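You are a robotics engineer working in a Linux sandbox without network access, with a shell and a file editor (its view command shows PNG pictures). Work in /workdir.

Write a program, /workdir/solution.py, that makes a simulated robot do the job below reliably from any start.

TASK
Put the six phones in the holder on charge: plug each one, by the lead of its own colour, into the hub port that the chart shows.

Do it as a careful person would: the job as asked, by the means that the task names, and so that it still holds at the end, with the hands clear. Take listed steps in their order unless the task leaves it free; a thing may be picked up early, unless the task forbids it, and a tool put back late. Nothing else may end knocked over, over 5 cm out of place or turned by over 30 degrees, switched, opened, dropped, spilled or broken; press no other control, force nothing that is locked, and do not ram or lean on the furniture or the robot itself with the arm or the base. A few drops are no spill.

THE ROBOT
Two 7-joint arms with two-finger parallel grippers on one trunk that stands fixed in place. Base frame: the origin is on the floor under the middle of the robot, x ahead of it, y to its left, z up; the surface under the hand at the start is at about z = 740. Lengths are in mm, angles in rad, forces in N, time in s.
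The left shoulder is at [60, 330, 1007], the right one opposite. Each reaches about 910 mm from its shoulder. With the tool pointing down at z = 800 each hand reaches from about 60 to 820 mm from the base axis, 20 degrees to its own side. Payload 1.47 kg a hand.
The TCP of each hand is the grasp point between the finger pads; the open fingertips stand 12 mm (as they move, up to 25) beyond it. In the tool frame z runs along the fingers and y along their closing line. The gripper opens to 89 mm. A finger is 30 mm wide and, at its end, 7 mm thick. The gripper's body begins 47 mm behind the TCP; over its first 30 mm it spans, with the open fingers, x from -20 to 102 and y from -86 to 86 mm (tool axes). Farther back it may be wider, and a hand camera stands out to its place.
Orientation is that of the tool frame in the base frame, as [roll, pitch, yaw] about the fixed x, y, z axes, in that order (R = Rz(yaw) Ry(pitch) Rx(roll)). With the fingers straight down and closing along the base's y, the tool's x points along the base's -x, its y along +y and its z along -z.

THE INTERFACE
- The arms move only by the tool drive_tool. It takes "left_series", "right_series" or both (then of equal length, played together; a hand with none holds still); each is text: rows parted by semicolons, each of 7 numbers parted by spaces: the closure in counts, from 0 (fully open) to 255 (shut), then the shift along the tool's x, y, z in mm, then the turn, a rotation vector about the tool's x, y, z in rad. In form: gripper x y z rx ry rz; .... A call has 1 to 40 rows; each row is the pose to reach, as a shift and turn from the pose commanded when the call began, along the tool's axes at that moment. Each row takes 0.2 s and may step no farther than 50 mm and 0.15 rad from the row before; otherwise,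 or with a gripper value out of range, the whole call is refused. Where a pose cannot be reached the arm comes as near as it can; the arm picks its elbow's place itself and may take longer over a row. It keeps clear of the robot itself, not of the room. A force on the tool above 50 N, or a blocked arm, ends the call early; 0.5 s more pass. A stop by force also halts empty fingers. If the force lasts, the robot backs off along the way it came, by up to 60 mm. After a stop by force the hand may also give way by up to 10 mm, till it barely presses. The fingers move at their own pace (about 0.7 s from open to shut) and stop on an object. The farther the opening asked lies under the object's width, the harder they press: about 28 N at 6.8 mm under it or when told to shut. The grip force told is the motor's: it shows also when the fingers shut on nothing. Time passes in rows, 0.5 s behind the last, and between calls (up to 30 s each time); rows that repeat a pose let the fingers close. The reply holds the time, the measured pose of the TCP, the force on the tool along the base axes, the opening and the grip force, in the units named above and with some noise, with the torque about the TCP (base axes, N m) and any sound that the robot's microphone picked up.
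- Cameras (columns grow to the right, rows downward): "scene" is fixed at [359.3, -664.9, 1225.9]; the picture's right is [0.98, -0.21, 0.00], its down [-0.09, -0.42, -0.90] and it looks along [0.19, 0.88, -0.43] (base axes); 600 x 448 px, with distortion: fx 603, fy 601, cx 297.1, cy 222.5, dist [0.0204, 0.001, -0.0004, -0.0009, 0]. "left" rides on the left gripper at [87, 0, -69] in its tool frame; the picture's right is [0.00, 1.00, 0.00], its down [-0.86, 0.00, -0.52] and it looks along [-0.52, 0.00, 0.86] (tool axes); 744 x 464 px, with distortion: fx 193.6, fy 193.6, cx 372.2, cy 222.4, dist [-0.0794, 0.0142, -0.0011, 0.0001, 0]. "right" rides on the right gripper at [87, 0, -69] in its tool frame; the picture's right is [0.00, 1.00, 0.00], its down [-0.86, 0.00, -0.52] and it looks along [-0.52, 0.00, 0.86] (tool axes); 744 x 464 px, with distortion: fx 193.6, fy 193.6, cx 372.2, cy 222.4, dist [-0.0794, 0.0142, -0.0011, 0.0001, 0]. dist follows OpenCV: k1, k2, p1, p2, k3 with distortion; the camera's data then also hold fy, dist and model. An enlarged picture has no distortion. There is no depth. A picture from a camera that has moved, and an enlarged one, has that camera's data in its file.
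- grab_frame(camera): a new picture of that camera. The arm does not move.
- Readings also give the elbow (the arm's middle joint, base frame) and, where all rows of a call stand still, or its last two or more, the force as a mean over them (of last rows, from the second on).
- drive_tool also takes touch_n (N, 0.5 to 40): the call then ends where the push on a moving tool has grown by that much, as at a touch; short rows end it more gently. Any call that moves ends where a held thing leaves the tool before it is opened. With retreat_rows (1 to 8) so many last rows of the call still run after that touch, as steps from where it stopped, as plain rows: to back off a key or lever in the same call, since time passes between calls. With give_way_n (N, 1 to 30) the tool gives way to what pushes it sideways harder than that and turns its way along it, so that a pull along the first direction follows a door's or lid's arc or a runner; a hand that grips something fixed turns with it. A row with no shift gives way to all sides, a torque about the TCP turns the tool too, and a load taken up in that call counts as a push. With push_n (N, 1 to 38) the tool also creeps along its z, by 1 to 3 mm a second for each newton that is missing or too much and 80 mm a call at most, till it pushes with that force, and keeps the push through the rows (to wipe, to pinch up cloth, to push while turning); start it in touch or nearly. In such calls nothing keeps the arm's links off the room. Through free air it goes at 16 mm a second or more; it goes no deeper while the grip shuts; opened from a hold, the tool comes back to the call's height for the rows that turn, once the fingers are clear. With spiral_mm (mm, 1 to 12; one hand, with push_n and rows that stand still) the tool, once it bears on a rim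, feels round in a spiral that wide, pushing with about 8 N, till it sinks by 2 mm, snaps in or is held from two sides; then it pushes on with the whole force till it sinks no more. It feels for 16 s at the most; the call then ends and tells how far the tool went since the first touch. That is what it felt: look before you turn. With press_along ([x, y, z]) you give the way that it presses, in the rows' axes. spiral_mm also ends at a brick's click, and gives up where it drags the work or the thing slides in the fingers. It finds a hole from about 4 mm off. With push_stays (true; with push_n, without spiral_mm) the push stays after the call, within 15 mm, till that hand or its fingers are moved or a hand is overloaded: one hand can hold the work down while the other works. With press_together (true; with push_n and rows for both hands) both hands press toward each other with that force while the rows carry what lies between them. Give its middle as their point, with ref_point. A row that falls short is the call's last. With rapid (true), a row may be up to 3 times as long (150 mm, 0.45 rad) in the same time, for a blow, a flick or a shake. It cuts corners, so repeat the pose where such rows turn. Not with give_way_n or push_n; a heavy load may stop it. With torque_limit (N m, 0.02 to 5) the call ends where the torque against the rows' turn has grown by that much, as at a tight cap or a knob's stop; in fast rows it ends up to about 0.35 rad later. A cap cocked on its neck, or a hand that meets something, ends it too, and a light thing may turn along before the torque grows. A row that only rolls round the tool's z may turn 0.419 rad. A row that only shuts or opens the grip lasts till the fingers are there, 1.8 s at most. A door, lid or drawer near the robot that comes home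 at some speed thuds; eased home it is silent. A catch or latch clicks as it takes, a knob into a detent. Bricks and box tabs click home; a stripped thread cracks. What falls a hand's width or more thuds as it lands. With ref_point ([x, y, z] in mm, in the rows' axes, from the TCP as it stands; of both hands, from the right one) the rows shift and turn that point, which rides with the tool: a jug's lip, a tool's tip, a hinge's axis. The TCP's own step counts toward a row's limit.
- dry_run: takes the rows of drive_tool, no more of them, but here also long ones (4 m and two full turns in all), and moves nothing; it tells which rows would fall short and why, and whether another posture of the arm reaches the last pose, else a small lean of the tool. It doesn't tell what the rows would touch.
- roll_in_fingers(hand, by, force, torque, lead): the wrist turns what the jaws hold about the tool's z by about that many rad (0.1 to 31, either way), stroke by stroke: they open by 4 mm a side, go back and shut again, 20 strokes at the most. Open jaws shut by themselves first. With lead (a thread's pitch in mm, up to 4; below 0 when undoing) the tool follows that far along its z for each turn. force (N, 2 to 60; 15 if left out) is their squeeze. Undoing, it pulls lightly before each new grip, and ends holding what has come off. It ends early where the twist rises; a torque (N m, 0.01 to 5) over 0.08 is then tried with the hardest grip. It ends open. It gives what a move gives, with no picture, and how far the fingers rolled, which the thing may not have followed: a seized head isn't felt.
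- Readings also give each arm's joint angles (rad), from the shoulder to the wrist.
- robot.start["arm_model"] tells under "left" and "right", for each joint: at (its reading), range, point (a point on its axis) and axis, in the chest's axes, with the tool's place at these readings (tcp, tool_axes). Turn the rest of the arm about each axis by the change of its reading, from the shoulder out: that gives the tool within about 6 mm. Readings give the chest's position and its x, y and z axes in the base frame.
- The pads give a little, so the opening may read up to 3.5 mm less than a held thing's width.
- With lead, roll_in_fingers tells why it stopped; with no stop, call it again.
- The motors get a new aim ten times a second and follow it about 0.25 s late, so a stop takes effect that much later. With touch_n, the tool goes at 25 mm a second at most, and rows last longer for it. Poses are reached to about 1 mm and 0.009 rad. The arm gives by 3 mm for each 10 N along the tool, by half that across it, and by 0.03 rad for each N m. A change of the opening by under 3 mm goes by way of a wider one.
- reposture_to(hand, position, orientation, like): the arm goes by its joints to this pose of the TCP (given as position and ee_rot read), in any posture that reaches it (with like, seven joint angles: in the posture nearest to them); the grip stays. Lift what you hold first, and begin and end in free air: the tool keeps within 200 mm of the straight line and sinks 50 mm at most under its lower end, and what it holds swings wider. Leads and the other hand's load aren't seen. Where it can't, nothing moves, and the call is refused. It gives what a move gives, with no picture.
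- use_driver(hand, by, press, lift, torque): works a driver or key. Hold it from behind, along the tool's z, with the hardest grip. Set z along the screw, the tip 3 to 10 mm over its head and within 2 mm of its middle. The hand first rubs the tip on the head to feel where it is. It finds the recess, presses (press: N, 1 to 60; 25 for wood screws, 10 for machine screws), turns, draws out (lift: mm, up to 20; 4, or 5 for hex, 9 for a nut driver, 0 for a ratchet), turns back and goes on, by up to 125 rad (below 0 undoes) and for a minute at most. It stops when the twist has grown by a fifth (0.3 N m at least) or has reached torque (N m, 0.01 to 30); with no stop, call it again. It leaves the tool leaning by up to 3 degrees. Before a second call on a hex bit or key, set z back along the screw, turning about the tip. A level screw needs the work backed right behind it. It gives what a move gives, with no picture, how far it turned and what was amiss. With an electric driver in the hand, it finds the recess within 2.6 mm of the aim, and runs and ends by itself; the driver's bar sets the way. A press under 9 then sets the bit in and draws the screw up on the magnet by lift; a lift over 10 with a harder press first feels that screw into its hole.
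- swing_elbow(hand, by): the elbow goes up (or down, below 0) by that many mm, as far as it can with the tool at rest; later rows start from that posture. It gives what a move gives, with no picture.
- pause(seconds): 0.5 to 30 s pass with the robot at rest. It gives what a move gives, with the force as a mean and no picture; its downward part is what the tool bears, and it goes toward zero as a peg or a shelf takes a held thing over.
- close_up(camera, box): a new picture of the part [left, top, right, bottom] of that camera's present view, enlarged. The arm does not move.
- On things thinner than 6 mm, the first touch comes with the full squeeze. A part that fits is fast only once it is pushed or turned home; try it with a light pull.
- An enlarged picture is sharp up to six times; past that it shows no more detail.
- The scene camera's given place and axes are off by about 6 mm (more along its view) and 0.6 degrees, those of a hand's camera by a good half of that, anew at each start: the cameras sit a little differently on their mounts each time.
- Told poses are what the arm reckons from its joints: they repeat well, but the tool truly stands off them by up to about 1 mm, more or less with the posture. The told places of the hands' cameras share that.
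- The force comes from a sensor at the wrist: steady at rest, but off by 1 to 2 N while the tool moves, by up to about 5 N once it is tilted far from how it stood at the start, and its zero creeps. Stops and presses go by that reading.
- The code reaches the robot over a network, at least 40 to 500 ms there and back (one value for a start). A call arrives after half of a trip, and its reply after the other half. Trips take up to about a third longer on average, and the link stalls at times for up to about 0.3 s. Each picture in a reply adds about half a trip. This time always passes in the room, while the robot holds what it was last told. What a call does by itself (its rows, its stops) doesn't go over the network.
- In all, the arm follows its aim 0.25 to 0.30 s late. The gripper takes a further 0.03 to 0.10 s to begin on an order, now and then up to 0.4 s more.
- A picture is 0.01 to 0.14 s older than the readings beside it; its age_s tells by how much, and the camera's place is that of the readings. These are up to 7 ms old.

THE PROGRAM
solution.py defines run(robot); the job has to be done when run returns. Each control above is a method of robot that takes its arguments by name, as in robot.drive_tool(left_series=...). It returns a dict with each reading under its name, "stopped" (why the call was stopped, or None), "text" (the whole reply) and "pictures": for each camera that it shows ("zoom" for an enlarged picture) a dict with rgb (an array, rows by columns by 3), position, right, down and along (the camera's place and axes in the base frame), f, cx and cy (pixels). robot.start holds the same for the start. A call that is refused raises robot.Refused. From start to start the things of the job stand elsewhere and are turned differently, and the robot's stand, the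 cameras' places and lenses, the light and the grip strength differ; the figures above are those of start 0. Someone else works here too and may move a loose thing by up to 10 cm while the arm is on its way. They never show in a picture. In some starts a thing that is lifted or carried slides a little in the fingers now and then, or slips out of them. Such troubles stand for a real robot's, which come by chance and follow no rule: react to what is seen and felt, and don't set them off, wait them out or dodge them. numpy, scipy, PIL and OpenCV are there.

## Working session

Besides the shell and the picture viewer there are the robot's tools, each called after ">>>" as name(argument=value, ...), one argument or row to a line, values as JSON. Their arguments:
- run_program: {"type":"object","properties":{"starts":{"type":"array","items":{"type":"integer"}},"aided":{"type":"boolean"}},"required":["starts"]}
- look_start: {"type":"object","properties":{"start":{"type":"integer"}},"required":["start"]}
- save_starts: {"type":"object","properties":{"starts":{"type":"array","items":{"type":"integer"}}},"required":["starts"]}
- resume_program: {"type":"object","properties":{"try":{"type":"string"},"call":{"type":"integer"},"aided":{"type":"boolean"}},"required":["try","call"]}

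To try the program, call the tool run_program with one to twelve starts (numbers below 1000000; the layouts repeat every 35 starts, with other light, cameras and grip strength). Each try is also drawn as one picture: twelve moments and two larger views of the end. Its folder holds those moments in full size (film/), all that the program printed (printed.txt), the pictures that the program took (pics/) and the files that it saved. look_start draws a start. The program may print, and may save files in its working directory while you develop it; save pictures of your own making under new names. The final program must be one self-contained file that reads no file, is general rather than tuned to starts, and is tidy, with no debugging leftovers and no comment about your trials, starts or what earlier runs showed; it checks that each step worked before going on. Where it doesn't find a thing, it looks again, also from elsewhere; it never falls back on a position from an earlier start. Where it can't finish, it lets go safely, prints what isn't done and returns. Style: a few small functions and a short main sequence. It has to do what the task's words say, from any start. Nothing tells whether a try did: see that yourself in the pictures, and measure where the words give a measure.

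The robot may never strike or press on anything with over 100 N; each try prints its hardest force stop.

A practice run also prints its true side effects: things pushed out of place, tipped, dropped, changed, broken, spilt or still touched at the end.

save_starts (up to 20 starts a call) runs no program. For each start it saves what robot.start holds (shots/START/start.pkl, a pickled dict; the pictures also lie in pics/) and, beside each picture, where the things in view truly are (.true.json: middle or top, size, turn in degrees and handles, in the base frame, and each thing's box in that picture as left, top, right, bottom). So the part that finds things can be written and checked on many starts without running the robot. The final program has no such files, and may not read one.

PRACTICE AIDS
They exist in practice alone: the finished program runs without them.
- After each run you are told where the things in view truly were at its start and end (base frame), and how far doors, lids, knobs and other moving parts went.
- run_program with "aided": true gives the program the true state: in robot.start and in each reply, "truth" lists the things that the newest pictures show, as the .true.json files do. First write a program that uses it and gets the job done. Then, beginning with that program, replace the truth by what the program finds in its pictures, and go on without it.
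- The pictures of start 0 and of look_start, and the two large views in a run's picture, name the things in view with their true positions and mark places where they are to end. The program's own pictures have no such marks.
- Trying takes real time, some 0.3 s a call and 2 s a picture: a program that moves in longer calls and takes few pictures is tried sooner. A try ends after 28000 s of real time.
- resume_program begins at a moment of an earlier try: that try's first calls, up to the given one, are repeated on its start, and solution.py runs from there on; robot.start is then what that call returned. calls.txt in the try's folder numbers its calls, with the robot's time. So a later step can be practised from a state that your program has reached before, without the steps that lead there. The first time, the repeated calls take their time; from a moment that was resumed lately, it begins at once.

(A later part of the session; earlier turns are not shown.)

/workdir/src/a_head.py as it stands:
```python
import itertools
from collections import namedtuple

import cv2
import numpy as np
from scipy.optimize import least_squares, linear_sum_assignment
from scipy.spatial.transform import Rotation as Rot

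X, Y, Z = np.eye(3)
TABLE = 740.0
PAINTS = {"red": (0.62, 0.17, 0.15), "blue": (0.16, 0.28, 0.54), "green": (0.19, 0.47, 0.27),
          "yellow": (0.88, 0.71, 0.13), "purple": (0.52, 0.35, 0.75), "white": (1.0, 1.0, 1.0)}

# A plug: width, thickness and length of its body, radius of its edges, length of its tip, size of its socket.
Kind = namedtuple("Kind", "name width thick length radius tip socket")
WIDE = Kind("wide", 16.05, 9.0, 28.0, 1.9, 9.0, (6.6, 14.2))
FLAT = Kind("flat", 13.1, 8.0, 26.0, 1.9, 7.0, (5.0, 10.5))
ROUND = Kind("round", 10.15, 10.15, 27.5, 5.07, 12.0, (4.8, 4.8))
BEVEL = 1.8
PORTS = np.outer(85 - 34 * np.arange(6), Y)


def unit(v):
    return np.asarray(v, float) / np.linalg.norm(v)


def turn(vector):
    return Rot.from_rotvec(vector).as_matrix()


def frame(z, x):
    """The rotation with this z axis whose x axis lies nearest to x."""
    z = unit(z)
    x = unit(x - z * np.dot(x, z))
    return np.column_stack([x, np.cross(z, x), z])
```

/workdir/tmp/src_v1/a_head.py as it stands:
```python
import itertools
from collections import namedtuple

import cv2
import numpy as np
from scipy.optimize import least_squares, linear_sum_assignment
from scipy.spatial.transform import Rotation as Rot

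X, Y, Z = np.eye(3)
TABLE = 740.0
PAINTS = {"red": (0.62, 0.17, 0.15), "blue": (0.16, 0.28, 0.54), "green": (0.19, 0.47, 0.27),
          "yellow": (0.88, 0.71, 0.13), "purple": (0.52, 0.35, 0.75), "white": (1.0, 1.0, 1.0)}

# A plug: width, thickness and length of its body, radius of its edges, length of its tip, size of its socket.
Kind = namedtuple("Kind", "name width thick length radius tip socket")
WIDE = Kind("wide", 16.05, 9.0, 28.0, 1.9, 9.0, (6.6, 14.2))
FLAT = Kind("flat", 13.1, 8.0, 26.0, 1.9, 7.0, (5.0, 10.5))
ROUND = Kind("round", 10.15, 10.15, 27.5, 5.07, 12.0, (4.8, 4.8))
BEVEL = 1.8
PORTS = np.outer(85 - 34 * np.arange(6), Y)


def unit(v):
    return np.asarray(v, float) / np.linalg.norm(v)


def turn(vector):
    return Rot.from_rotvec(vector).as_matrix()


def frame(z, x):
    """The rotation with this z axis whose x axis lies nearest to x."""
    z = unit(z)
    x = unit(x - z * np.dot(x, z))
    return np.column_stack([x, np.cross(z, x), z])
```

```bash
cd /workdir && cat src/c_view.py src/d_bench.py src/d_hub.py src/e_plug.py
```

```text
class View:
    """A picture of a hand's camera, placed with the correction of that camera's mount."""

    def __init__(self, picture, hand):
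        self.rgb, self.white, self.paints = np.asarray(picture["rgb"]), hand.white, {}
        self.focal = np.array([picture["f"], picture.get("fy", picture["f"])])
        self.centre = np.array([picture["cx"], picture["cy"]])
        self.dist = np.array(picture.get("dist", np.zeros(5)), float)
        self.told = np.array(picture["position"]), np.column_stack([picture[k] for k in ("right", "down", "along")])
        self.place(hand.mount)
        self.tool, self.mount, self.truths = (hand.p.copy(), hand.R.copy()), hand.mount.copy(), hand.reply.get('truth') #DEV

    def place(self, mount):
        self.eye, self.axes = self.told[0] + self.told[1] @ mount[:3], self.told[1] @ turn(mount[3:])
        return self

    def project(self, points):
        local = (np.asarray(points, float) - self.eye) @ self.axes
        xy = local[..., :2] / np.maximum(local[..., 2:], 1)
        r2 = np.minimum((xy ** 2).sum(-1, keepdims=True), 9)
        k1, k2, p1, p2, _ = self.dist
        xy = xy * (1 + k1 * r2 + k2 * r2 ** 2 + 2 * (xy @ [p2, p1])[..., None]) + r2 * [p2, p1]
        return xy * self.focal + self.centre

    def ray(self, point):
        return unit(point - self.eye)

    def shows(self, points):
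        pixels = self.project(points)
        return ((pixels > 0) & (pixels < self.rgb.shape[1::-1])).all(-1)

    def sample(self, points, image):
        return pick(image, self.project(points))

    def paint(self, colour):
        """For each pixel about 1 where it shows that colour, and about 0 elsewhere."""
        if colour not in self.paints:
            rgb = cv2.GaussianBlur(self.rgb.astype(np.float32), (0, 0), 0.7) / self.white
            light = rgb.mean(-1)
            tint = (rgb - light[..., None]) / (light[..., None] + 0.04)
            if colour == "white":
                amount = light * (1.6 - 3 * np.linalg.norm(tint, axis=-1))
            else:
                hue = np.array(PAINTS[colour]) / np.mean(PAINTS[colour]) - 1
                along, across = tint @ unit(hue), tint @ unit(np.cross(hue, np.ones(3)))
                amount = (along - 1.3 * abs(across)) / np.linalg.norm(hue) * 1.4
            self.paints[colour] = np.clip(amount, 0, 1).astype(np.float32)
        return self.paints[colour]


def pick(image, pixels):
    flat = pixels.reshape(-1, pixels.shape[-2], 2).astype(np.float32)
    values = cv2.remap(image, flat, None, cv2.INTER_LINEAR, borderMode=cv2.BORDER_REPLICATE)
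    return values.reshape(pixels.shape[:-1] + image.shape[2:])


def sheet(middle, half_height, half_width, step, up=X, left=Y):
    """A grid of points in a plane, laid out like a picture of it."""
    rows = step * np.arange(round(half_height / step), -round(half_height / step) - 1, -1)[:, None, None]
    columns = step * np.arange(round(half_width / step), -round(half_width / step) - 1, -1)[None, :, None]
    return middle + rows * up + columns * left


def best_match(image, pattern, grid):
    """The grid point on which a pattern fits the image best, and how well."""
    _, score, _, (column, row) = cv2.minMaxLoc(cv2.matchTemplate(image, pattern, cv2.TM_CCOEFF_NORMED))
    return grid[row + pattern.shape[0] // 2, column + pattern.shape[1] // 2], score


def around(middle, *half):
    """The corners of a box."""
    return middle + np.array(list(itertools.product(*[(-h, h) for h in half])))


def distance(points, boxes):
    """How far points lie from the nearest of some boxes; below zero within one."""
    out = np.maximum(boxes[:, 0] - points[..., None, :], points[..., None, :] - boxes[:, 1])
    return (np.linalg.norm(np.maximum(out, 0), axis=-1) + np.minimum(out.max(-1), 0)).min(-1)


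def block(top, low, high):
    """A box that stands on the floor, with its sides and top given from a point."""
    return [[*(top[:2] + low), 0], top + high]


class Bench:
    """What stands on the table, as boxes: the solid things, and the arches of the finished leads."""

    def __init__(self):
        self.hub, self.heading, self.wall, self.leads = None, 0.0, 450.0, []
        self.boxes = self.arches = np.full((1, 2, 3), -1e4)

    def update(self):
        hub, tops = self.hub, np.array([lead.phone.at for lead in self.leads]).reshape(-1, 3)
        self.wall = hub[1] + 435
        boxes = [block(hub, [-41, -107], [31, 107, 0]), block(hub, [130, -229], [192, 229, 16]),
                 block(hub, [275, -330], [900, 900, 900]), block(hub, [-900, 435], [900, 900, 900]),
                 block(hub, [-170, -900], [900, -350, -5])]
        boxes += [block(top, [-8, -38], [8, 38, 0]) for top in tops]
        for way in (1, -1):
            if ((tops[:, 1] - hub[1]) * way > 0).sum() < len(PAINTS) / 2:
                boxes.append(block(hub + 112 * way * Y, [150, -112], [172, 112, 102]))
        boxes += [block(end.at, [-6, -8], [6, 8, 45]) for lead in self.leads for end in lead.ends if end.done]
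        arches = [block(at, [-35, -40], [35, 40, 85]) for lead in self.leads if lead.done
                  for at in np.linspace(lead.port.at, lead.phone.at, 3)]
        self.boxes, self.arches = np.array(boxes), np.array(arches or boxes[:1])

    def landing(self, eye, point, height):
        """Where a thing of that height would lie if it shows in line with a point; None if it would hang."""
        levels = np.arange(TABLE + 70, TABLE - 0.5, -1.0)
        line = eye + (point - eye) * ((levels + height - eye[2]) / (point[2] - eye[2]))[:, None]
        inside = np.r_[distance(line - height * Z, self.boxes) < 0, True]
        at = line[max(inside.argmax() - 1, 0)]
        resting = at[2] < TABLE + 1 + height or distance(at - (height + 2) * Z, self.boxes) < -0.5
        return at if resting and distance(np.linspace(at + 3 * Z, eye, 80), self.boxes).min() > 0 else None


def find_hub(view):
    """Rough middle of the hub's row of ports, and how well it matches."""
    grid = sheet(np.array([560, 60, TABLE + 35]), 240, 400, 2.0)
    x, y, _ = sheet(np.zeros(3), 56, 124, 2.0).transpose(2, 0, 1)
    pattern = ((x > -40) & (x < 30) & (abs(y) < 106)).astype(np.float32)
    pattern[(abs(x) < 4) & (abs(y) < 94) & (abs(y % 34 - 17) < 7)] = -1
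    return best_match(view.sample(grid, view.rgb.min(-1).astype(np.float32)), pattern, grid)


def find_socket(view, guess, kind, colour, reach):
    """The socket near a guessed place on a level face of that colour, and how well it matches."""
    half = np.array(kind.socket) / 2
    grid = sheet(guess, *(half + 1.6 + reach), 0.2)
    offsets = abs(sheet(np.zeros(3), *(half + 1.6), 0.2)[..., :2] / half)
    pattern = ((np.linalg.norm(offsets, axis=-1) if kind is ROUND else offsets.max(-1)) > 1).astype(np.float32)
    soften = lambda image: cv2.GaussianBlur(image, (0, 0), 2.5)
    return best_match(soften(view.sample(grid, view.paint(colour))), soften(pattern), grid)


def hub_white(view, hub):
    """The colour in which a camera shows the white top of the hub."""
    pixels = view.sample(sheet(hub - 5 * X, 28, 96, 2.0), view.rgb).reshape(-1, 3).astype(float)
    return np.median(pixels[pixels.sum(1) >= np.median(pixels.sum(1))], axis=0)


def fit_ports(views, hub):
    """The camera's mount and the hub's place and turn that agree best with the ports in several views."""
    seen = []
    for view in views:
        rough, _ = hub_near(view, hub)
        for port in PORTS:
            at, score = find_socket(view, rough + port, WIDE, "white", 7)
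            if score > 0.8:
                seen.append((view, port, view.project(at), np.linalg.norm(at - view.eye) / view.focal[0]))

    def misses(v):
        off = [(view.place(v[:6]).project(v[6:9] + turn(Z * v[9]) @ port) - pixel) * scale / 0.3
               for view, port, pixel, scale in seen]
        return np.r_[np.ravel(off), v[:3] / 2.5, v[3:6] / 0.005, (v[6:9] - hub) / [30, 30, 0.8], v[9]]

    fit = least_squares(misses, np.r_[np.zeros(6), hub, 0], loss="soft_l1", x_scale="jac")
    note('ports', len(seen), np.round(fit.x, 3), 'rms', np.std(fit.fun[:2 * len(seen)]) * 0.3) #DEV
    return fit.x[:6], fit.x[6:9], fit.x[9], len(seen)


def hub_near(view, hub):
    """The middle of the row of ports near a guessed place."""
    grid = sheet(hub, 24, 116, 0.5)
    x, y, _ = sheet(np.zeros(3), 8, 100, 0.5).transpose(2, 0, 1)
    pattern = 1 - ((abs(x) < 3.3) & (abs(y % 34 - 17) < 7.1)).astype(np.float32)
    return best_match(view.sample(grid, view.paint("white")), pattern, grid)


def crossing(sightings):
    """The point nearest to the lines from some eyes through some points, and how far it lies from them."""
    across = np.array([np.eye(3) - np.outer(unit(at - eye), unit(at - eye)) for eye, at in sightings])
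    eyes = np.array([eye for eye, _ in sightings])
    point = np.linalg.solve(across.sum(0), np.einsum("nij,nj->i", across, eyes))
    return point, np.linalg.norm(np.einsum("nij,nj->ni", across, point - eyes), axis=1).max()


def phone_socket(view, hub, colour):
    """The socket in the top of the phone of that colour: its place at a guessed height, its kind and its score."""
    grid = sheet(hub + [160, 0, 95], 55, 290, 1.0)
    x, y, _ = abs(sheet(np.zeros(3), 10, 22, 1.0)).transpose(2, 0, 1)
    pattern = ((x < 5.5) & ((x > 2.5) | (y > 4))).astype(np.float32)
    paint = view.sample(grid, view.paint(colour)) * view.shows(grid)
    top = grid.reshape(-1, 3)[cv2.filter2D(paint, -1, pattern - 0.7 * (x > 8)).argmax()]
    return max(((*find_socket(view, top, kind, colour, [4, 28]), kind) for kind in (FLAT, ROUND)), key=lambda s: s[1])


def find_phones(views, hub):
    """Place and kind of the socket of each phone that two views agree on."""
    phones = {}
    for colour in PAINTS:
        seen = [(view.eye, *phone_socket(view, hub, colour)) for view in views]
        seen = sorted((s for s in seen if s[2] > 0.85), key=lambda s: -s[2])
        for first, second in itertools.combinations(seen, 2):
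            at, miss = crossing([first[:2], second[:2]])
            if miss < 1 and 70 < at[2] - hub[2] < 120:
                phones[colour] = at, first[3]
                note('phone', colour, np.round(at - hub, 1), first[3].name, round(miss, 2), round(first[2], 2), round(second[2], 2)) #DEV
                break
    return phones


def chart_digits(view):
    """The six digits of the chart: the mask of each, and the pixels on the line that leads to it."""
    light = cv2.GaussianBlur(view.rgb.max(-1), (0, 0), 0.8).astype(np.float32)
    paper = cv2.morphologyEx(light, cv2.MORPH_CLOSE, np.ones((25, 25), np.uint8))
    _, labels, stats, _ = cv2.connectedComponentsWithStats((light < 0.55 * paper).astype(np.uint8))
    digits = []
    for label, (left, top, width, height, area) in enumerate(stats):
        box = np.s_[top:top + height, left:left + width]
        if 0.5 < width / height < 0.95 and 0.3 < area / (width * height) < 0.8 and paper[box].min() > 0.6 * paper.max():
            line = sheet(np.array([left + width / 2, top - 0.5 * height]), 0.15 * height, 0.3 * height, 1, Y[:2], X[:2])
            digits.append(((labels[box] == label).astype(np.float32), line))
    digits = sorted(digits, key=lambda digit: -len(digit[0]))[:6]
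    return digits if len(digits) == 6 and len(digits[5][0]) > 0.8 * len(digits[0][0]) else None


def read_chart(chart, hub_view, ports):
    """The port for each colour: the one whose printed digit matches that at the end of the colour's line."""
    digits = chart_digits(chart)
    if digits is None:
        return None
    ink = 255 - hub_view.rgb.max(-1).astype(np.float32)
    printed = [hub_view.sample(sheet(port - 23 * X, 14, 11, 0.4), ink) for port in ports]
    glyphs = [cv2.resize(mask, (round(44 * mask.shape[1] / len(mask)), 44)) for mask, _ in digits]
    alike = np.array([[cv2.matchTemplate(p, np.pad(g, 4), cv2.TM_CCOEFF_NORMED).max() for p in printed] for g in glyphs])
    tinted = np.array([[np.percentile(pick(chart.paint(colour), line), 90) * (colour != "white") for _, line in digits]
                       for colour in PAINTS])
    port_of, digit_of = (linear_sum_assignment(-table)[1] for table in (alike, tinted))
    note('chart', np.round(alike[range(6), port_of], 2), np.round(tinted[range(6), digit_of], 2), port_of[digit_of] + 1) #DEV
    if np.median(alike[range(6), port_of]) < 0.65 or np.sort(tinted[range(6), digit_of])[1] < 0.4:
        return None
    return dict(zip(PAINTS, ports[port_of[digit_of]]))


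# A plug's place is the middle of its body's front face; its axes are its way, its width and its thickness.
Plug = namedtuple("Plug", "colour kind at axes score", defaults=[0.0])


def body_points(kind):
    """Points on the rounded rims of a plug's body, in its own axes."""
    angles = np.radians(np.arange(7.5, 360, 15))
    ways = np.c_[np.cos(angles), np.sin(angles)]
    core = np.sign(ways) * (np.array([kind.width, kind.thick]) / 2 - kind.radius)
    rims = []
    for bend in np.radians([0, 30, 60, 90]):
        back, rim = BEVEL * (1 - np.sin(bend)), core + ways * (kind.radius - BEVEL * (1 - np.cos(bend)))
        rims += [np.c_[np.full(len(rim), x), rim] for x in (-back, back - kind.length)]
    return np.vstack(rims)


def outline(view, plug, count=72):
    """Evenly spread points on the body's outline in a view, in its own axes, with their outward ways."""
    points = body_points(plug.kind)
    pixels = view.project(plug.at + points @ plug.axes.T)
    hull = cv2.convexHull(pixels.astype(np.float32), returnPoints=False)[:, 0]
    hull = np.r_[hull, hull[0]]
    sides = np.diff(pixels[hull], axis=0)
    run = np.r_[0, np.cumsum(np.linalg.norm(sides, axis=1))]
    marks = (np.arange(count) + 0.5) / count * run[-1]
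    way = sides[np.searchsorted(run, marks) - 1]
    normals = np.c_[way[:, 1], -way[:, 0]] / np.linalg.norm(way, axis=1, keepdims=True)
    return np.column_stack([np.interp(marks, run, column) for column in points[hull].T]), normals


def edges(view, colour, pixels, normals, reach):
    """How many pixels out along each normal the colour ends, and how plainly."""
    steps = np.linspace(-reach, reach, 41)
    lines = pixels[:, None] + steps[:, None] * normals[:, None]
    gap = max(1.5, reach / 8) * normals[:, None]
    paint, rgb = view.paint(colour), view.rgb.astype(np.float32)
    jump = np.linalg.norm(pick(rgb, lines - 0.6 * gap) - pick(rgb, lines + 0.6 * gap), axis=-1)
    ends = np.clip(pick(paint, lines - 2 * gap) - pick(paint, lines + 2 * gap), 0, 1)
    best = (jump * ends ** 2 * (1 - 0.5 * (steps / reach) ** 2)).argmax(1)
    return steps[best], ends[np.arange(len(best)), best]


def fit_plug(view, guess, slack, reaches=(3.5, 2, 1.2, 0.8)):
    """The plug whose outline fits a view best; slack tells how freely it shifts and turns about its own axes."""
    middle = guess.axes[:, 0] * -guess.kind.length / 2
    def moved(v):
        spin = turn(guess.axes @ v[3:])
        return guess._replace(at=guess.at + guess.axes @ v[:3] + middle - spin @ middle, axes=spin @ guess.axes)

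    scale = view.focal[0] / ((guess.at - view.eye) @ view.axes[:, 2])
    blur, v = 0.5 + 0.05 * scale, np.zeros(6)
    for reach in reaches:
        points, normals = outline(view, moved(v))
        seen = lambda v: (lambda plug: view.project(plug.at + points @ plug.axes.T))(moved(v))
        pixels = seen(v)
        out, plain = edges(view, guess.colour, pixels, normals, max(reach * scale, 2.0))
        off = lambda v: ((seen(v) - pixels) * normals).sum(1) - out
        loose = max(blur, reach * scale / 6)
        for _ in range(4):
            now = off(v)
            J = np.column_stack([(off(v + 1e-3 * e) - now) / 1e-3 for e in np.eye(6)])
            weight = plain / (loose ** 2 + now ** 2) / 4
            stiff = 1 / np.square(slack)
            v = v - np.linalg.solve(J.T * weight @ J + np.diag(stiff), J.T * weight @ now + stiff * v)
    return moved(v)._replace(score=np.mean(np.minimum(2 * plain, 1) * np.exp(-0.5 * (off(v) / blur) ** 2)))


def likely_places(image, shown, count=8):
    """Rows, columns and headings at which a map of paint, one pixel a millimetre, looks like a lying plug."""
    x, y, _ = sheet(np.zeros(3), 28, 28, 1.0).transpose(2, 0, 1)
    headings, scores = np.radians(np.arange(0, 180, 15)), []
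    for heading in headings:
        along, across = abs(x * np.cos(heading) + y * np.sin(heading)), abs(y * np.cos(heading) - x * np.sin(heading))
        body = (along < 13) & (across < 5)
        beside = (along < 22) & (across > np.where(along < 18, 10, 4.5)) & (across < 13)
        scores.append(cv2.filter2D(image, -1, (body / body.sum() - beside / beside.sum()).astype(np.float32)))
    best, places = np.max(scores, axis=0) * shown, []
    while len(places) < count and best.max() > 0.33:
        row, column = np.unravel_index(best.argmax(), best.shape)
        places.append((row, column, headings[np.argmax([score[row, column] for score in scores])]))
        cv2.circle(best, (int(column), int(row)), 13, 0, -1)
    return places


def middle_of(plug):
    return plug.at - plug.kind.length / 2 * plug.axes[:, 0]


def level_axes(plug):
    """The plug's way on the table, the way across it, and up."""
    return frame(Z, plug.axes[:, 0])


def spans(plug):
    """How broad and how high the plug lies."""
    kind, (c, s) = plug.kind, abs(plug.axes[2, :0:-1])
    core = np.array([kind.width, kind.thick]) - 2 * kind.radius
    return core @ [[c, s], [s, c]] + 2 * kind.radius


def on_edge(plug):
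    return plug.kind is not ROUND and abs(plug.axes[2, 1]) > 0.6


def facing(view, plug):
    """The plug turned so that its lead is behind it, scored down if no lead shows."""
    def tail(plug):
        strip = sheet(plug.at - (plug.kind.length + 11) * plug.axes[:, 0], 8, 2, 1.0, *level_axes(plug).T[:2])
        return view.sample(strip, view.paint(plug.colour)).max(1).mean()

    other = plug._replace(at=plug.at - plug.kind.length * plug.axes[:, 0], axes=plug.axes * [-1, -1, 1])
    best = max(plug, other, key=tail)
    filled = view.sample(sheet(middle_of(best), 11, 3, 1.0, *level_axes(best).T[:2]), view.paint(plug.colour)).mean()
    return best._replace(score=best.score * min(1, 0.4 + tail(best)) * min(1, 0.3 + filled))


def settle(view, colour, kinds, middle, way):
    """The best fit of any of the kinds, flat or on edge, to a plug that lies about there."""
    fits = []
    for kind, roll, shift in itertools.product(kinds, (0, np.pi / 2), (-5, 0, 5)):
        if not (roll and kind is ROUND):
            raised = (view.eye - middle) / (view.eye - middle)[2] * (kind.width - kind.thick) / 2 * (roll > 0)
            guess = Plug(colour, kind, middle + raised + way * (kind.length / 2 + shift), frame(Z, way) @ turn(X * roll))
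            fit = facing(view, fit_plug(view, guess, [5, 2, 5, 0.1, 0.2, 0.08] if roll else [5, 5, 2, 0.1, 0.08, 0.2]))
            fits.append(fit._replace(score=fit.score - 0.05 * (roll > 0)))
    return max(fits, key=lambda plug: plug.score)


def distinct(plugs):
    """The plugs without those that lie where a better one does."""
    kept = []
    for plug in sorted(plugs, key=lambda plug: -plug.score):
        if all(np.linalg.norm(middle_of(plug) - middle_of(other)) > 11 for other in kept):
            kept.append(plug)
    return kept


def lying_plugs(view, bench, colour, kinds):
    """The plugs of one colour that a view shows lying about, the plainest first."""
    grid = sheet(np.array([*bench.hub[:2] + [30, 30], TABLE + 5]), 250, 410, 1.0)
    found = []
    for row, column, heading in likely_places(view.sample(grid, view.paint(colour)), view.shows(grid)):
        middle = bench.landing(view.eye, grid[row, column], 4.5)
        if middle is not None:
            found.append(settle(view, colour, kinds, middle, turn(Z * heading)[:, 0]))
    least = lambda plug: 0.6 if colour == "white" and plug.at[2] > TABLE + 25 else 0.35
    return distinct(plug for plug in found if plug.score > least(plug))
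```

```bash
cd /workdir && cat src/f_survey.py src/g_pick.py src/h_seat.py src/y_main.py src/z_dev.py
```

```text
class End:
    """One plug of a lead, with the socket that it belongs in and the colour round that socket."""

    def __init__(self, colour, kind, at, face):
        self.colour, self.kind, self.at, self.face, self.done = colour, kind, at, face, False

    def __str__(self):
        return f"the {self.colour} lead's plug for the {'hub' if self.kind is WIDE else 'phone'}"


class Lead:
    """A lead with its two ends. The plug that waits is the round one or else the wide one: it may roll meanwhile."""

    def __init__(self, hand, colour, port, socket, kind):
        self.hand, self.colour, self.setbacks, self.tried, self.shams = hand, colour, 0, [], []
        self.port, self.phone = End(colour, WIDE, port, "white"), End(colour, kind, socket, colour)
        self.ends = [self.port, self.phone] if kind is ROUND else [self.phone, self.port]

    @property
    def loose(self):
        return [end for end in self.ends if not end.done]

    @property
    def done(self):
        return not self.loose


def park(hand):
    """Takes the hand up and out of the way."""
    rise(hand)
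    return hand.travel(hand.bench.hub + [-140, 290 * hand.sign, 260], frame([0.2, 0, -1], X))


def rise(hand, height=TABLE + 150):
    if hand.p[2] < height:
        hand.move(np.array([*hand.p[:2], height]))


def sight_hub(hands):
    """A first place for the hub, from the pictures at the start or else from above the table."""
    hub, score = max((find_hub(View(hand.lens, hand)) for hand in hands), key=lambda found: found[1])
    for eye in ([480, 0, 1080], [420, -100, 1120], [540, 60, 1120]):
        if score < 0.62 and hands[0].aim(np.array(eye), np.array([*eye[:2], TABLE])):
            hub, score = find_hub(hands[0].look(around(np.array([*eye[:2], TABLE]), 400, 400, 0)))
    return hub if score >= 0.62 else None


def calibrate(hand):
    """Finds the camera's mount and colour cast, and the hub, from three views of the ports; returns the first."""
    bench, views, side = hand.bench, [], hand.sign * Y
    for eye, target, up in ((-60 * X + 70 * side + 200 * Z, -60 * X + 70 * side, X),
                            (-110 * X + 20 * side + 190 * Z, 30 * X + 20 * side, X),
                            (-100 * X + 60 * side + 190 * Z, 40 * X + 60 * side, -X)):
        if hand.aim(bench.hub + eye, bench.hub + target, up):
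            views.append(hand.look(around(bench.hub - 15 * X, 35, 125, 0)))
    if not views:
        return None
    hand.white = hub_white(views[0], bench.hub)
    for view in views:
        view.white = hand.white
    mount, hub, heading, count = fit_ports(views, bench.hub)
    if count < 9:
        return None
    hand.mount, bench.hub = mount, hub
    bench.heading = heading if abs(heading) > 0.02 else 0.0
    bench.update()
    return views[0].place(mount)


def survey_phones(hand, wanted):
    """The sockets of the phones on the hand's side, from as many views as it takes."""
    hub, views, phones = hand.bench.hub, [], {}
    for x, y in ((130, 50), (130, 150), (100, 100), (150, 0)):
        if len(phones) < wanted and hand.aim(hub + [x, y * hand.sign, 290], hub + [x + 30, y * hand.sign, 0]):
            views.append(hand.look(around(hub + [160, 110 * hand.sign, 95], 20, 115, 0)))
            phones = {c: s for c, s in find_phones(views, hub).items() if (s[0][1] - hub[1]) * hand.sign > 0}
    return phones


def survey_chart(hand, hub_view):
    """The port for each colour."""
    bench = hand.bench
    for eye in ([0, 0, 290], [40, -50, 320], [-40, 30, 260]):
        if hand.aim(bench.hub + eye, bench.hub + [330, 0, 50]):
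            chart = hand.look(bench.hub + np.array([[290, 280, 80], [290, -280, 80], [370, 0, 370]]))
            ports = read_chart(chart, hub_view, bench.hub + PORTS @ turn(Z * bench.heading).T)
            if ports:
                return ports
    return {}


def search(lead):
    """The loose plugs of a lead, with the next one first, and the view that shows that one best."""
    hand, hub, kinds = lead.hand, lead.hand.bench.hub, [end.kind for end in lead.loose]
    best, found = 0, ([], None)
    for x, y in ((40, 160), (50, 280), (60, 30), (-110, 200), (-110, 0)):
        spot = hub + [x, y * hand.sign, -30]
        if best < 0.62 and hand.aim(spot + 300 * Z, spot - 40 * X):
            view = hand.look(around(spot + 30 * X, 130, 170, 0))
            plugs = [plug for plug in lying_plugs(view, hand.bench, lead.colour, kinds)
                     if all(np.linalg.norm(plug.at - sham) > 12 for sham in lead.shams)]
            dump(f'{tag()}_search_{lead.colour}', view, plugs=plugs); note('search', x, y, [brief(p) for p in plugs[:3]]) #DEV
            plugs.sort(key=lambda plug: plug.kind is not kinds[0])
            if plugs and plugs[0].kind is kinds[0] and plugs[0].score > best:
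                best, found = plugs[0].score, (plugs[:1] + [plug for plug in plugs if plug.kind is not kinds[0]][:1], view)
    return found


def covered(view, bench, points, colours):
    """The share of some points on the table on which a view shows one of the colours."""
    level = view.eye + (points - view.eye) * (bench.hub[2] - 8 - view.eye[2]) / (points[..., 2:] - view.eye[2])
    painted = np.max([view.sample(points, view.paint(colour)) for colour in colours], axis=0) > 0.6
    return (painted & (np.minimum(distance(level, bench.boxes), distance(points, bench.boxes)) > 5)).mean()


def crossed(lead, plugs, view):
    """Whether another loose lead lies where the fingers would come down on this lead's plugs."""
    bench = lead.hand.bench
    colours = [other.colour for other in bench.leads if other is not lead and not other.done]
    zones = [sheet(plug.at - 18 * plug.axes[:, 0], 18, plug.kind.width / 2 + 11, 1.0, *level_axes(plug).T[:2])
             for plug in plugs if colours]
    note('crossed', [round(covered(view, bench, zone, colours), 3) for zone in zones]) #DEV
    return any(covered(view, bench, zone, colours) > 0.025 for zone in zones)


# A grip: how far back from the plug's front, the camera over the lead (1) or over the tip (-1), its roll and lean.
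Grip = namedtuple("Grip", "back way roll lean")
GRIPS = [Grip(*grip) for grip in itertools.product((0, 42), (1, -1), (0, 0.12, -0.12, 0.24, -0.24), (0.21, 0.32, 0.45))]


def grip_pose(plug, grip):
    """The TCP's pose for a lying plug: leaning over its lead, with the fingers short of its front."""
    broad, high = spans(plug)
    R = turn(X * grip.roll) @ frame([np.sin(grip.lean), 0, -np.cos(grip.lean)], -grip.way * X)
    corners = around(24 * Z, 15, broad / 2 + 9, 0) @ R.T
    p = np.array([plug.kind.length / 2 - 3.5 - grip.back - corners[:, 0].max(), 24 * -R[1, 2], -high / 2 - corners[:, 2].min()])
    return middle_of(plug) + level_axes(plug) @ p, level_axes(plug) @ R


def postures_for(hand, p, R, opening, margin):
    """Postures over a low pose of the hand, if that pose keeps so far from everything."""
    middles, radii = hand_balls(p + 3 * Z, R, opening)
    if (distance(middles, hand.bench.boxes) - radii).min() < margin:
        return []
    low = [q for q in hand.chain.postures(p, R, hand.bench.wall) if hand.room(q)[0, -4:].min() > 3]
    return [hand.chain.inverse(p + 110 * Z, R, q, hand.bench.wall)[0] for q in low]


def approach(hand, plug, grips):
    """Takes the hand over a plug for the first of the grips that is clear of everything; returns that grip."""
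    for grip in grips:
        p, R = grip_pose(plug, grip)
        goals = postures_for(hand, p, R, spans(plug)[0] + 6, 1)
        if goals:
            note('grip', grip) #DEV
            if not hand.travel(p + 110 * Z, R, goals):
                return None
            hand.move(p + 45 * Z, R, opening=plug.kind.width + 14)
            return grip
    note('NOGRIP') #DEV
    return None


def close_look(lead, plug):
    """The plug as it shows from just above."""
    view = lead.hand.look(around(middle_of(plug), 36, 36, 0))
    middle = middle_of(plug) - (view.eye - plug.at) / (view.eye - plug.at)[2] * (spans(plug)[1] - plug.kind.thick) / 2
    seen = settle(view, plug.colour, [end.kind for end in lead.loose], middle, level_axes(plug)[:, 0])
    dump(f'{tag()}_close_{plug.colour}', view, plugs=[seen]); note('close', brief(seen), 'moved', np.round(seen.at - plug.at, 1), truth_of(view, seen)) #DEV
    return seen


def touch_down(hand, p, R, **options):
    """Lowers the fingers to the table; returns how much higher than expected they met something."""
    hand.move(p + 14 * Z, R, rest=1, **options)
    hand.move(p - 4 * Z, R, step=3, touch_n=3)
    early = hand.p[2] - p[2]
    hand.move(np.array([*p[:2], hand.p[2] + 0.7]))
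    note('touch', round(early, 1)) #DEV
    return early


def pick_up(lead, plug, grips):
    """Grips a lying plug and lifts it. Returns the grip, and the plug in the tool's frame if it is fit to plug in."""
    hand = lead.hand
    for _ in range(2):
        grip = approach(hand, plug, grips)
        if grip is None:
            return None, None
        first, plug = plug, close_look(lead, plug)
        if plug.kind is not first.kind or plug.score < 0.4:
            lead.shams.append(first.at)
            return None, None
        if np.linalg.norm(plug.at - first.at) < 12 and plug.axes[:, 0] @ first.axes[:, 0] > 0.9:
            break
        rise(hand)
    early = touch_down(hand, *grip_pose(plug, grip), opening=spans(plug)[0] + 6)
    way = hand.R.T @ plug.axes[:, 0] * [1, 0, 1]
    held = plug._replace(at=hand.R.T @ (plug.at - hand.p) * [1, 0, 1], axes=frame(np.cross(way, Y), way))
    hand.move(opening=0, rest=1)
    hand.move(hand.p + 70 * Z, step=20)
    note('width', hand.width) #DEV
    if hand.width < 2:
        return None, None
    square = -1.0 < hand.width - plug.kind.width < 0.6 and early < 4.5
    return grip, held if square and grip.back == 0 and grip.way > 0 else None


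def lay_down(lead, grip, plug, view):
    """Puts what the hand holds down in a clear place, pointing ahead; a plug that lay on edge is tipped over."""
    hand, bench = lead.hand, lead.hand.bench
    anchor = next((end.at for end in lead.ends if end.done), plug.at)
    colours = [colour for colour in PAINTS if colour != lead.colour]

    def cost(spot):
        cluttered = covered(view, bench, sheet(spot - 30 * X, 40, 30, 2.0), colours)
        again = sum(np.linalg.norm(spot - at) < 45 for at in lead.tried)
        return np.linalg.norm(spot - anchor) / 100 + 30 * cluttered + again + 2 * (distance(spot, bench.arches) < 15)

    lead.tried.append(plug.at)
    grip = grip._replace(roll=0.55 * on_edge(plug) * (-1) ** len(lead.tried), lean=0.21)
    spots = [np.array([*bench.hub[:2] + [x, y * hand.sign], TABLE + 4]) for x in (105, 45) for y in range(0, 300, 35)]
    for spot in sorted(spots, key=cost):
        p, R = grip_pose(plug._replace(at=spot, axes=np.eye(3)), grip)
        goals = postures_for(hand, p, R, hand.width + 8, 8)
        if goals and hand.travel(p + 110 * Z, R, goals):
            note('LAY', np.round(spot - bench.hub), grip, round(cost(spot), 2)) #DEV
            touch_down(hand, p, R)
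            break
    else:
        hand.move(np.array([*hand.p[:2], TABLE + 20]), step=5, touch_n=3)
    hand.move(opening=hand.width + 10, rest=1)


def in_hand(hand, held):
    """The held plug as the camera shows it now, in the tool's frame; None if it is gone or cocked."""
    guess = held._replace(at=hand.p + hand.R @ held.at, axes=hand.R @ held.axes)
    view = hand.look(around(middle_of(guess), 12, 12, 22))
    guesses = [guess._replace(at=guess.at + guess.axes @ [shift, 0, 0]) for shift in (0, -5, 5)]
    fits = [fit_plug(view, start, [4, 1, 2, 0.02, 0.1, 0.02]) for start in guesses]
    seen = max(fits, key=lambda plug: plug.score)
    dump(f'{tag()}_held_{held.colour}', view, plugs=[seen], guess=guess); note('held', round(seen.score, 2), 'moved', np.round(guess.axes.T @ (seen.at - guess.at), 1), np.round(Rot.from_matrix(guess.axes.T @ seen.axes).as_rotvec(), 3), truth_of(view, seen)) #DEV
    if abs(hand.width - held.kind.width) > 1.5:
        return None
    return seen._replace(at=hand.R.T @ (seen.at - hand.p), axes=hand.R.T @ seen.axes)


def over(hand, held, tip):
    """The TCP's pose that holds the plug upright with its tip at a point."""
    R = turn(Z * hand.bench.heading) @ frame(-X, -Z) @ held.axes.T
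    return tip - R @ (held.at + held.kind.tip * held.axes[:, 0]), R


def depth(hand, held, end):
    """How far the plug's tip is below the rim of its socket."""
    return (end.at - hand.p - hand.R @ (held.at + held.kind.tip * held.axes[:, 0]))[2]


def press(hand, force, **options):
    """Pushes the held plug down; tells whether it snapped in."""
    hand.move(push_n=force, press_along=(hand.R.T @ -Z).tolist(), **options)
    note('  press', force, hand.heard, [v for k, v in hand.reply.items() if 'first touch' in k], (hand.stopped or '')[30:90]) #DEV
    return "snap" in hand.heard


def holds(hand):
    """Whether the plug withstands a light pull."""
    start = hand.p
    hand.move(start + 9 * Z, step=1.5, touch_n=4)
    note('pull', hand.p - start, hand.force, bool(hand.stopped)) #DEV
    return bool(hand.stopped)


def push_home(hand, end, held):
    """Feels for the socket under the plug and pushes it in, with a new grip if need be; tells whether it sits."""
    snapped = press(hand, 18, rest=2, spiral_mm=4)
    note('SEAT', end, round(depth(hand, held, end), 1), hand.heard, [v for k, v in hand.reply.items() if 'first touch' in k], (hand.stopped or '')[30:90]) #DEV
    if not snapped and depth(hand, held, end) > 4:
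        hand.move(opening=hand.width + 5, rest=1)
        hand.move(hand.p + 3 * Z, rest=1)
        hand.move(opening=0, rest=1)
        snapped = press(hand, 24, rest=10)
        note('AGAIN', snapped, hand.width) #DEV
        if not snapped:
            hand.move(opening=hand.width + 5, rest=1)
            hand.move(opening=0, rest=1)
            snapped = holds(hand)
    return snapped


def seat(hand, end, held):
    """Carries a held plug to its socket and plugs it in; tells whether it sits."""
    before = end.at + [-105, 0, 40]
    if not hand.travel(*over(hand, held, before)):
        return False
    for _ in range(3):
        held = in_hand(hand, held)
        if held is None:
            return False
        hand.move(*over(hand, held, end.at + 30 * Z))
        hand.move(*over(hand, held, end.at + 16 * Z))
        view = hand.look(around(end.at + 15 * Z, 10, 14, 20))
        at, score = find_socket(view, end.at, end.kind, end.face, 4)
        dump(f'{tag()}_socket_{held.colour}', view, socket=at); note('socket', np.round(at - end.at, 1), round(score, 2)) #DEV
        if score > 0.8:
            end.at = at
        hand.move(*over(hand, held, end.at + 4 * Z))
        hand.move(*over(hand, held, end.at + 2 * Z))
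        sits = push_home(hand, end, held)
        dump(f'{tag()}_seated_{held.colour}', hand.look(around(end.at + 15 * Z, 10, 14, 20))); note(truth_of(view, held, hand)) #DEV
        if sits:
            return True
        hand.move(*over(hand, held, end.at + 30 * Z), step=10)
        hand.move(*over(hand, held, before))
    return False


def let_go(hand):
    hand.move(opening=hand.width + 6, rest=1)
    hand.move(hand.p - 70 * X + 12 * Z, step=20)


def connect(lead):
    """One try at plugging in the next end of a lead."""
    hand, end = lead.hand, lead.loose[0]
    note('=====', end, lead.setbacks, hand.reply['t'], 'call', _CALLS[0]) #DEV
    plugs, view = search(lead)
    if not plugs:
        lead.setbacks += 3
        lead.shams.clear()
    elif lead.setbacks == 0 and len(lead.loose) == 2 and crossed(lead, plugs, view):
        lead.setbacks += 3
    else:
        grip, held = pick_up(lead, plugs[0], [grip for grip in GRIPS if grip.back or lead.setbacks % 3 < 2])
        end.done = held is not None and seat(hand, end, held)
        if end.done:
            let_go(hand)
            hand.bench.update()
        elif grip and hand.width > 2:
            lay_down(lead, grip, plugs[0], view)
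        lead.setbacks += not end.done
        rise(hand)
        hand.move(opening=89)
        dump(f'{tag()}_scene', View(hand.robot.grab_frame(camera='scene')['pictures']['scene'], hand)) #DEV


def survey(hands):
    """Finds the hub, the phones and the chart, and lists the leads from the middle outward, hand by hand."""
    bench, phones = hands[0].bench, {}
    bench.hub = sight_hub(hands)
    bench.update()
    for hand, other in (hands, hands[::-1]):
        park(other)
        hub_view = calibrate(hand)
        phones[hand] = survey_phones(hand, 3)
    ports = survey_chart(hand, hub_view)
    for hand in hands[::-1]:
        for colour, socket in sorted(phones[hand].items(), key=lambda item: item[1][0][1] * hand.sign):
            bench.leads.append(Lead(hand, colour, ports[colour], *socket))
    bench.update()


def run(robot):
    bench = Bench()
    hands = [Hand(robot, side, bench) for side in ("left", "right")]
    survey(hands)
    busy = hands[1]
    while todo := [lead for lead in bench.leads if not lead.done and lead.setbacks < 9]:
        lead = min(todo, key=lambda lead: (lead.setbacks // 3, lead.hand is not busy))
        if lead.hand is not busy:
            park(busy)
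            busy = lead.hand
        connect(lead)
    park(busy)
    for lead in bench.leads:
        for end in lead.loose:
            print("Not done:", end)


_run = run
_CALLS = [0]
class _Count:
    def __init__(self, robot): self.r = robot; self.start = robot.start; self.Refused = robot.Refused
    def __getattr__(self, name):
        def call(**kw):
            out = getattr(self.r, name)(**kw); _CALLS[0] += 1
            if out.get('heard') and 'snap' != out['heard']: note('HEARD', out['heard'])
            return out
        return call
def run(robot):
    import traceback
    np.set_printoptions(precision=2, suppress=True, linewidth=250)
    try:
        _run(_Count(robot))
    except Exception:
        note(traceback.format_exc()); print('CRASH', traceback.format_exc().strip().split('\n')[-1][:200])
    note('END cpu', round(time.process_time()), 'real', round(time.time() - _T0))
```

```bash
cd /workdir && cat dv.py sm.py; cat tmp/r2.py tmp/r3.py; ls runs; nproc; free -g
```

```text
import pickle, glob, sys, os, numpy as np, cv2, importlib.util
sys.path.insert(0,'/workdir')
src=''.join(open(f).read() for f in ['/workdir/src/a_head.py','/workdir/src/dev.py']+sorted(glob.glob('/workdir/src/[b-y]_*.py')))
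open('/workdir/tmp/lib.py','w').write(src)
sys.path.insert(0,'/workdir/tmp')
from lib import *
import lib
np.set_printoptions(precision=2,suppress=True,linewidth=170)
def load(f):
    d=pickle.load(open(f,'rb')); v=View.__new__(View); v.white=np.full(3,210.); v.paints={}; v.__dict__.update(d)
    v.rgb=cv2.imdecode(d['rgb'],1)[...,::-1].copy(); v.name=os.path.basename(f)[:-4]; return v
def montage(ims,nc,sc=1.0,names=None,out='/workdir/tmp/a.png'):
    H=max(i.shape[0] for i in ims); W=max(i.shape[1] for i in ims); t=[]
    for k,i in enumerate(ims):
        if i.ndim==2: i=np.dstack([i]*3)
        c=np.zeros((H,W,3),np.uint8); c[:i.shape[0],:i.shape[1]]=i
        c=cv2.resize(c,None,fx=sc,fy=sc,interpolation=cv2.INTER_AREA if sc<1 else cv2.INTER_CUBIC)
        if names: cv2.putText(c,str(names[k]),(3,14),0,0.5,(255,255,0),1)
        t.append(c)
    while len(t)%nc: t.append(np.zeros_like(t[0]))
    cv2.imwrite(out,np.vstack([np.hstack(t[j:j+nc]) for j in range(0,len(t),nc)])[...,::-1])
def show(files,nc,sc):
    vs=[load(f) for f in files]; montage([v.rgb for v in vs],nc,sc,[v.name for v in vs])
def calib(v,d,side):
    m,h,W=pickle.load(open('/workdir/tmp/cal.pkl','rb'))[d,side]; v.white=W; v.place(m); v.hub=h; return v
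def draw(v,plug,im=None,col=(255,0,255)):
    im=v.rgb.copy() if im is None else im
    pts,_=outline(v,plug)
    for u in v.project(plug.at+np.vstack([pts,[[plug.kind.tip,0,0]]])@plug.axes.T): cv2.circle(im,tuple(np.round(u*16).astype(int)),16,col,-1,cv2.LINE_AA,4)
    return im
KINDS={k.name:k for k in (WIDE,FLAT,ROUND)}
def P(t): return Plug(t[0],KINDS[t[1]],*t[2:])
def drawn(f):
    v=load(f); im=v.rgb.copy()
    for t in getattr(v,'plugs',[]): draw(v,P(t),im)
    if hasattr(v,'socket'): cv2.drawMarker(im,tuple(np.round(v.project(v.socket)).astype(int)),(255,0,255),0,12)
    return im
def look(pat,nc,sc,crop=None):
    fs=sorted(f for p in pat.split() for f in glob.glob('/workdir/runs/'+p+'.pkl'))
    montage([drawn(f)[:,crop:744-crop] if crop else drawn(f) for f in fs],nc,sc,[f.split('/')[-2].split('start')[1]+':'+os.path.basename(f)[:-4] for f in fs])
"""summary of a run: python3 sm.py 015 [start ...] [-v]"""
import sys,glob,re
run=sys.argv[1]; v='-v' in sys.argv; want=[a for a in sys.argv[2:] if a!='-v']
for d in sorted(glob.glob(f'/workdir/runs/{run}_start*'),key=lambda d:int(d.split('start')[1])):
    st=d.split('start')[1]
    if want and st not in want: continue
    try: L=open(d+'/log.txt').read()
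    except OSError: print(st,'no log'); continue
    parts=L.split('===== '); out=[]
    flags=lambda p:[k+(f'x{p.count(k)}' if p.count(k)>1 else '') for k in ('REFUSED','NOROUTE','NOTRAVEL','NOGRIP','LAY','AGAIN','HEARD','Traceback','CHECKFAIL','FORCE') if k in p]
    if flags(parts[0]): out.append('survey:'+','.join(flags(parts[0])))
    ok=0
    for p in parts[1:]:
        m=re.match(r"the (\w+) lead's plug for the (\w+) (\d+) ([\d.]+) call (\d+)",p)
        if not m: continue
        name=f'{m[1]}-{m[2]}@{m[5]}'; f=flags(p); seats=re.findall(r'^SEAT.*? (-?[\d.]+) (\w*) ',p,re.M); ns=p.count('\nsearch')
        good=len(seats)==1 and seats[0][1]=='snap'; ok+=any(s[1]=='snap' for s in seats)
        t=re.findall(r'^touch (\S+)',p,re.M); w=re.findall(r'^width (\S+)',p,re.M); c=re.findall(r'^close \w+ (\w+) (\[.*?\]) (yaw=\S+ dip=\S+ roll=\S+ s=\S+)',p,re.M)
        f2=[x for x in f if not x.startswith('REFUSED')]
        if v or not good or f2 or ns>1 or float(t[0])>2.5:
            out.append(f"{name} srch{ns} {' | '.join(x[2] for x in c)} t={','.join(t)} w={','.join(w)} seat={[' '.join(s) for s in seats]} {' '.join(f)}"+(' postponed' if not c and 'crossed' in p and not f else ''))
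    print(f'## {st}: snaps {ok}', 'refusals', L.count('REFUSED'), *re.findall(r'^END.*',L,re.M)); [print('   ',o) for o in out]
from dv import *
import time
lib.note=lambda *a:None; lib.log=lambda *a:None
class Rb: pass
def mk(st,side,hub):
    rb=Rb(); rb.start=pickle.load(open(f'shots/{st}/start.pkl','rb')); b=Bench(); b.hub=np.array(hub); h=Hand(rb,side,b)
    b.leads=[Lead(h,c,b.hub+PORTS[n-1],b.hub+[161,y,z],k) for c,k,y,z,n in (('red',FLAT,185,100,2),('blue',ROUND,111,84,1),('green',FLAT,37,100,4),('yellow',FLAT,-37,100,3),('white',ROUND,-111,84,6),('purple',FLAT,-185,100,5))]
    b.update(); return h
if __name__=='__main__':
    h=mk(8,'left',[543.7,30.8,774.7]); 
    for l in h.bench.leads[2:]:
        for e in l.ends: e.done=True
    h.bench.update()
    for q0,at,yaw in (([-0.26,-0.15,0.57,2.4,-0.09,0.48,0.39],[697,350,744],35),([-0.26,-0.15,0.57,2.4,-0.09,0.48,0.39],[628,263,744],-21),([1.56,0.63,-1.35,2.09,1,0.42,-0.38],[628,263,744],-21)):
        h.q=np.array(q0); h.width=88.7
        pl=Plug('red',WIDE,np.array(at,float),turn(Z*np.radians(yaw)))
        for g in GRIPS:
            p,R=grip_pose(pl,g); goals=postures_for(h,p,R,22,1)
            if goals: break
        print(g,p)
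        for goal in goals:
            t=time.time(); r=h.route(goal,0); print(goal,round(h.chain.strain(goal),2),round(h.chain.effort(h.q,goal),2),r and len(r),round(time.time()-t,2), r and [h.chain.forward(q)[0].round() for q in r])
    for f,c,k in (('013_start0/053_search_red','red',[FLAT]),('013_start0/054_search_red','red',[FLAT]),('013_start0/025_search_white','white',[WIDE,ROUND]),('013_start0/026_search_white','white',[WIDE,ROUND]),('013_start0/001_search_yellow','yellow',[WIDE,FLAT])):
        v=load(f'runs/{f}.pkl'); t=time.time(); print(f,[brief(p) for p in lying_plugs(v,mk(0,'left',[544.5,130,775]).bench,c,k)][:3],round(time.time()-t,1))
from r2 import *
def spin(ch,q0,q1):
    t=Rot.from_matrix(ch.forward(np.linspace(q0,q1,13))[1]); r=(t[1:]*t[:-1].inv()).as_rotvec(); return r.sum(0)[2], np.linalg.norm(r,axis=1).sum()
def held_of(kind,g=GRIPS[0]):
    pl=Plug('x',kind,np.array([600,0,744.5]),np.eye(3)); p,R=grip_pose(pl,g); return pl._replace(at=R.T@(pl.at-p),axes=R.T)
if __name__=='__main__':
  for hub in ([545,30,775],[395,130,775]):
    for side,dy,py in (('left',260,51),('left',100,-17),('right',-60,17),('right',-280,-51)):
      h=mk(8,side,hub); h.width=16; ch=h.chain
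      for yaw in (-25,0,25):
        pl=Plug('x',WIDE,np.array([hub[0]+100,hub[1]+dy,744.5]),turn(Z*np.radians(yaw)))
        p,R=grip_pose(pl,GRIPS[0]); picks=postures_for(h,p,R,22,1)
        seats=[q for q in ch.postures(*over(h,held_of(WIDE),h.bench.hub+[-60,py,30]),h.bench.wall) if h.room(q)[0].min()>3]
        out=[]
        for sg in (1,-1):
            c=[(ch.strain(a)+ch.strain(b)+ch.effort(a,b),a,b) for a in picks for b in seats if spin(ch,a,b)[0]*sg>0]
            if c: c=min(c,key=lambda c:c[0]); out.append(f"{'ccw' if sg>0 else 'cw'} {c[0]:.1f} q7 {c[1][6]:.1f} -> q1 {c[2][0]:.1f} q5 {c[2][4]:.1f} q7 {c[2][6]:.1f}")
        print(hub[:2],side,dy,yaw,' | '.join(out))
002_start1
004_start0
005_start0
006_start0
007_start0
007_start14
008_start12
008_start16
008_start2
008_start20
008_start22
008_start29
008_start4
008_start8
009_start0
010_start0
011_start0
012_start0
012_start12
012_start2
012_start8
013_start0
013_start8
014_start8
015_start0
015_start12
015_start3
015_start5
015_start7
015_start8
2
               total        used        free      shared  buff/cache   available
Mem:               3           0           3           0           0           3
Swap:              0           0           0
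```

```bash
cd /workdir && ls runs/013_start0 | head -100 | tr '\n' ' '; ls runs/013_start0/film runs/013_start8/film; ls runs/*.png 2>/dev/null; python3 sm.py 013
```

```text
001_search_yellow.pkl 002_close_yellow.pkl 003_held_yellow.pkl 004_socket_yellow.pkl 005_seated_yellow.pkl 006_scene.pkl 007_search_yellow.pkl 008_close_yellow.pkl 009_held_yellow.pkl 010_socket_yellow.pkl 011_seated_yellow.pkl 012_scene.pkl 013_search_purple.pkl 014_close_purple.pkl 015_held_purple.pkl 016_socket_purple.pkl 017_seated_purple.pkl 018_scene.pkl 019_search_purple.pkl 020_close_purple.pkl 021_held_purple.pkl 022_socket_purple.pkl 023_seated_purple.pkl 024_scene.pkl 025_search_white.pkl 026_search_white.pkl 027_search_white.pkl 028_search_white.pkl 029_search_white.pkl 030_search_white.pkl 031_search_white.pkl 032_search_white.pkl 033_search_white.pkl 034_search_white.pkl 035_search_green.pkl 036_close_green.pkl 037_held_green.pkl 038_socket_green.pkl 039_seated_green.pkl 040_scene.pkl 041_search_green.pkl 042_close_green.pkl 043_held_green.pkl 044_socket_green.pkl 045_seated_green.pkl 046_scene.pkl 047_search_red.pkl 048_close_red.pkl 049_held_red.pkl 050_socket_red.pkl 051_seated_red.pkl 052_scene.pkl 053_search_red.pkl 054_search_red.pkl 055_search_red.pkl 056_search_red.pkl 057_search_red.pkl 058_search_blue.pkl 059_close_blue.pkl 060_held_blue.pkl 061_socket_blue.pkl 062_seated_blue.pkl 063_scene.pkl 064_search_blue.pkl 065_close_blue.pkl 066_scene.pkl calls.txt film film.png log.txt pics printed.txt solution.py runs/013_start0/film:
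00_0s.png
01_23s.png
02_58s.png
03_81s.png
04_104s.png
05_146s.png
06_178s.png
07_250s.png
08_311s.png
09_371s.png
10_494s.png
11_503s.png

runs/013_start8/film:
00_0s.png
01_24s.png
02_55s.png
03_72s.png
04_95s.png
05_116s.png
06_145s.png
07_175s.png
08_218s.png
09_267s.png
10_336s.png
11_352s.png
## 0: snaps 0 refusals 1
## 8: snaps 0 refusals 2
```

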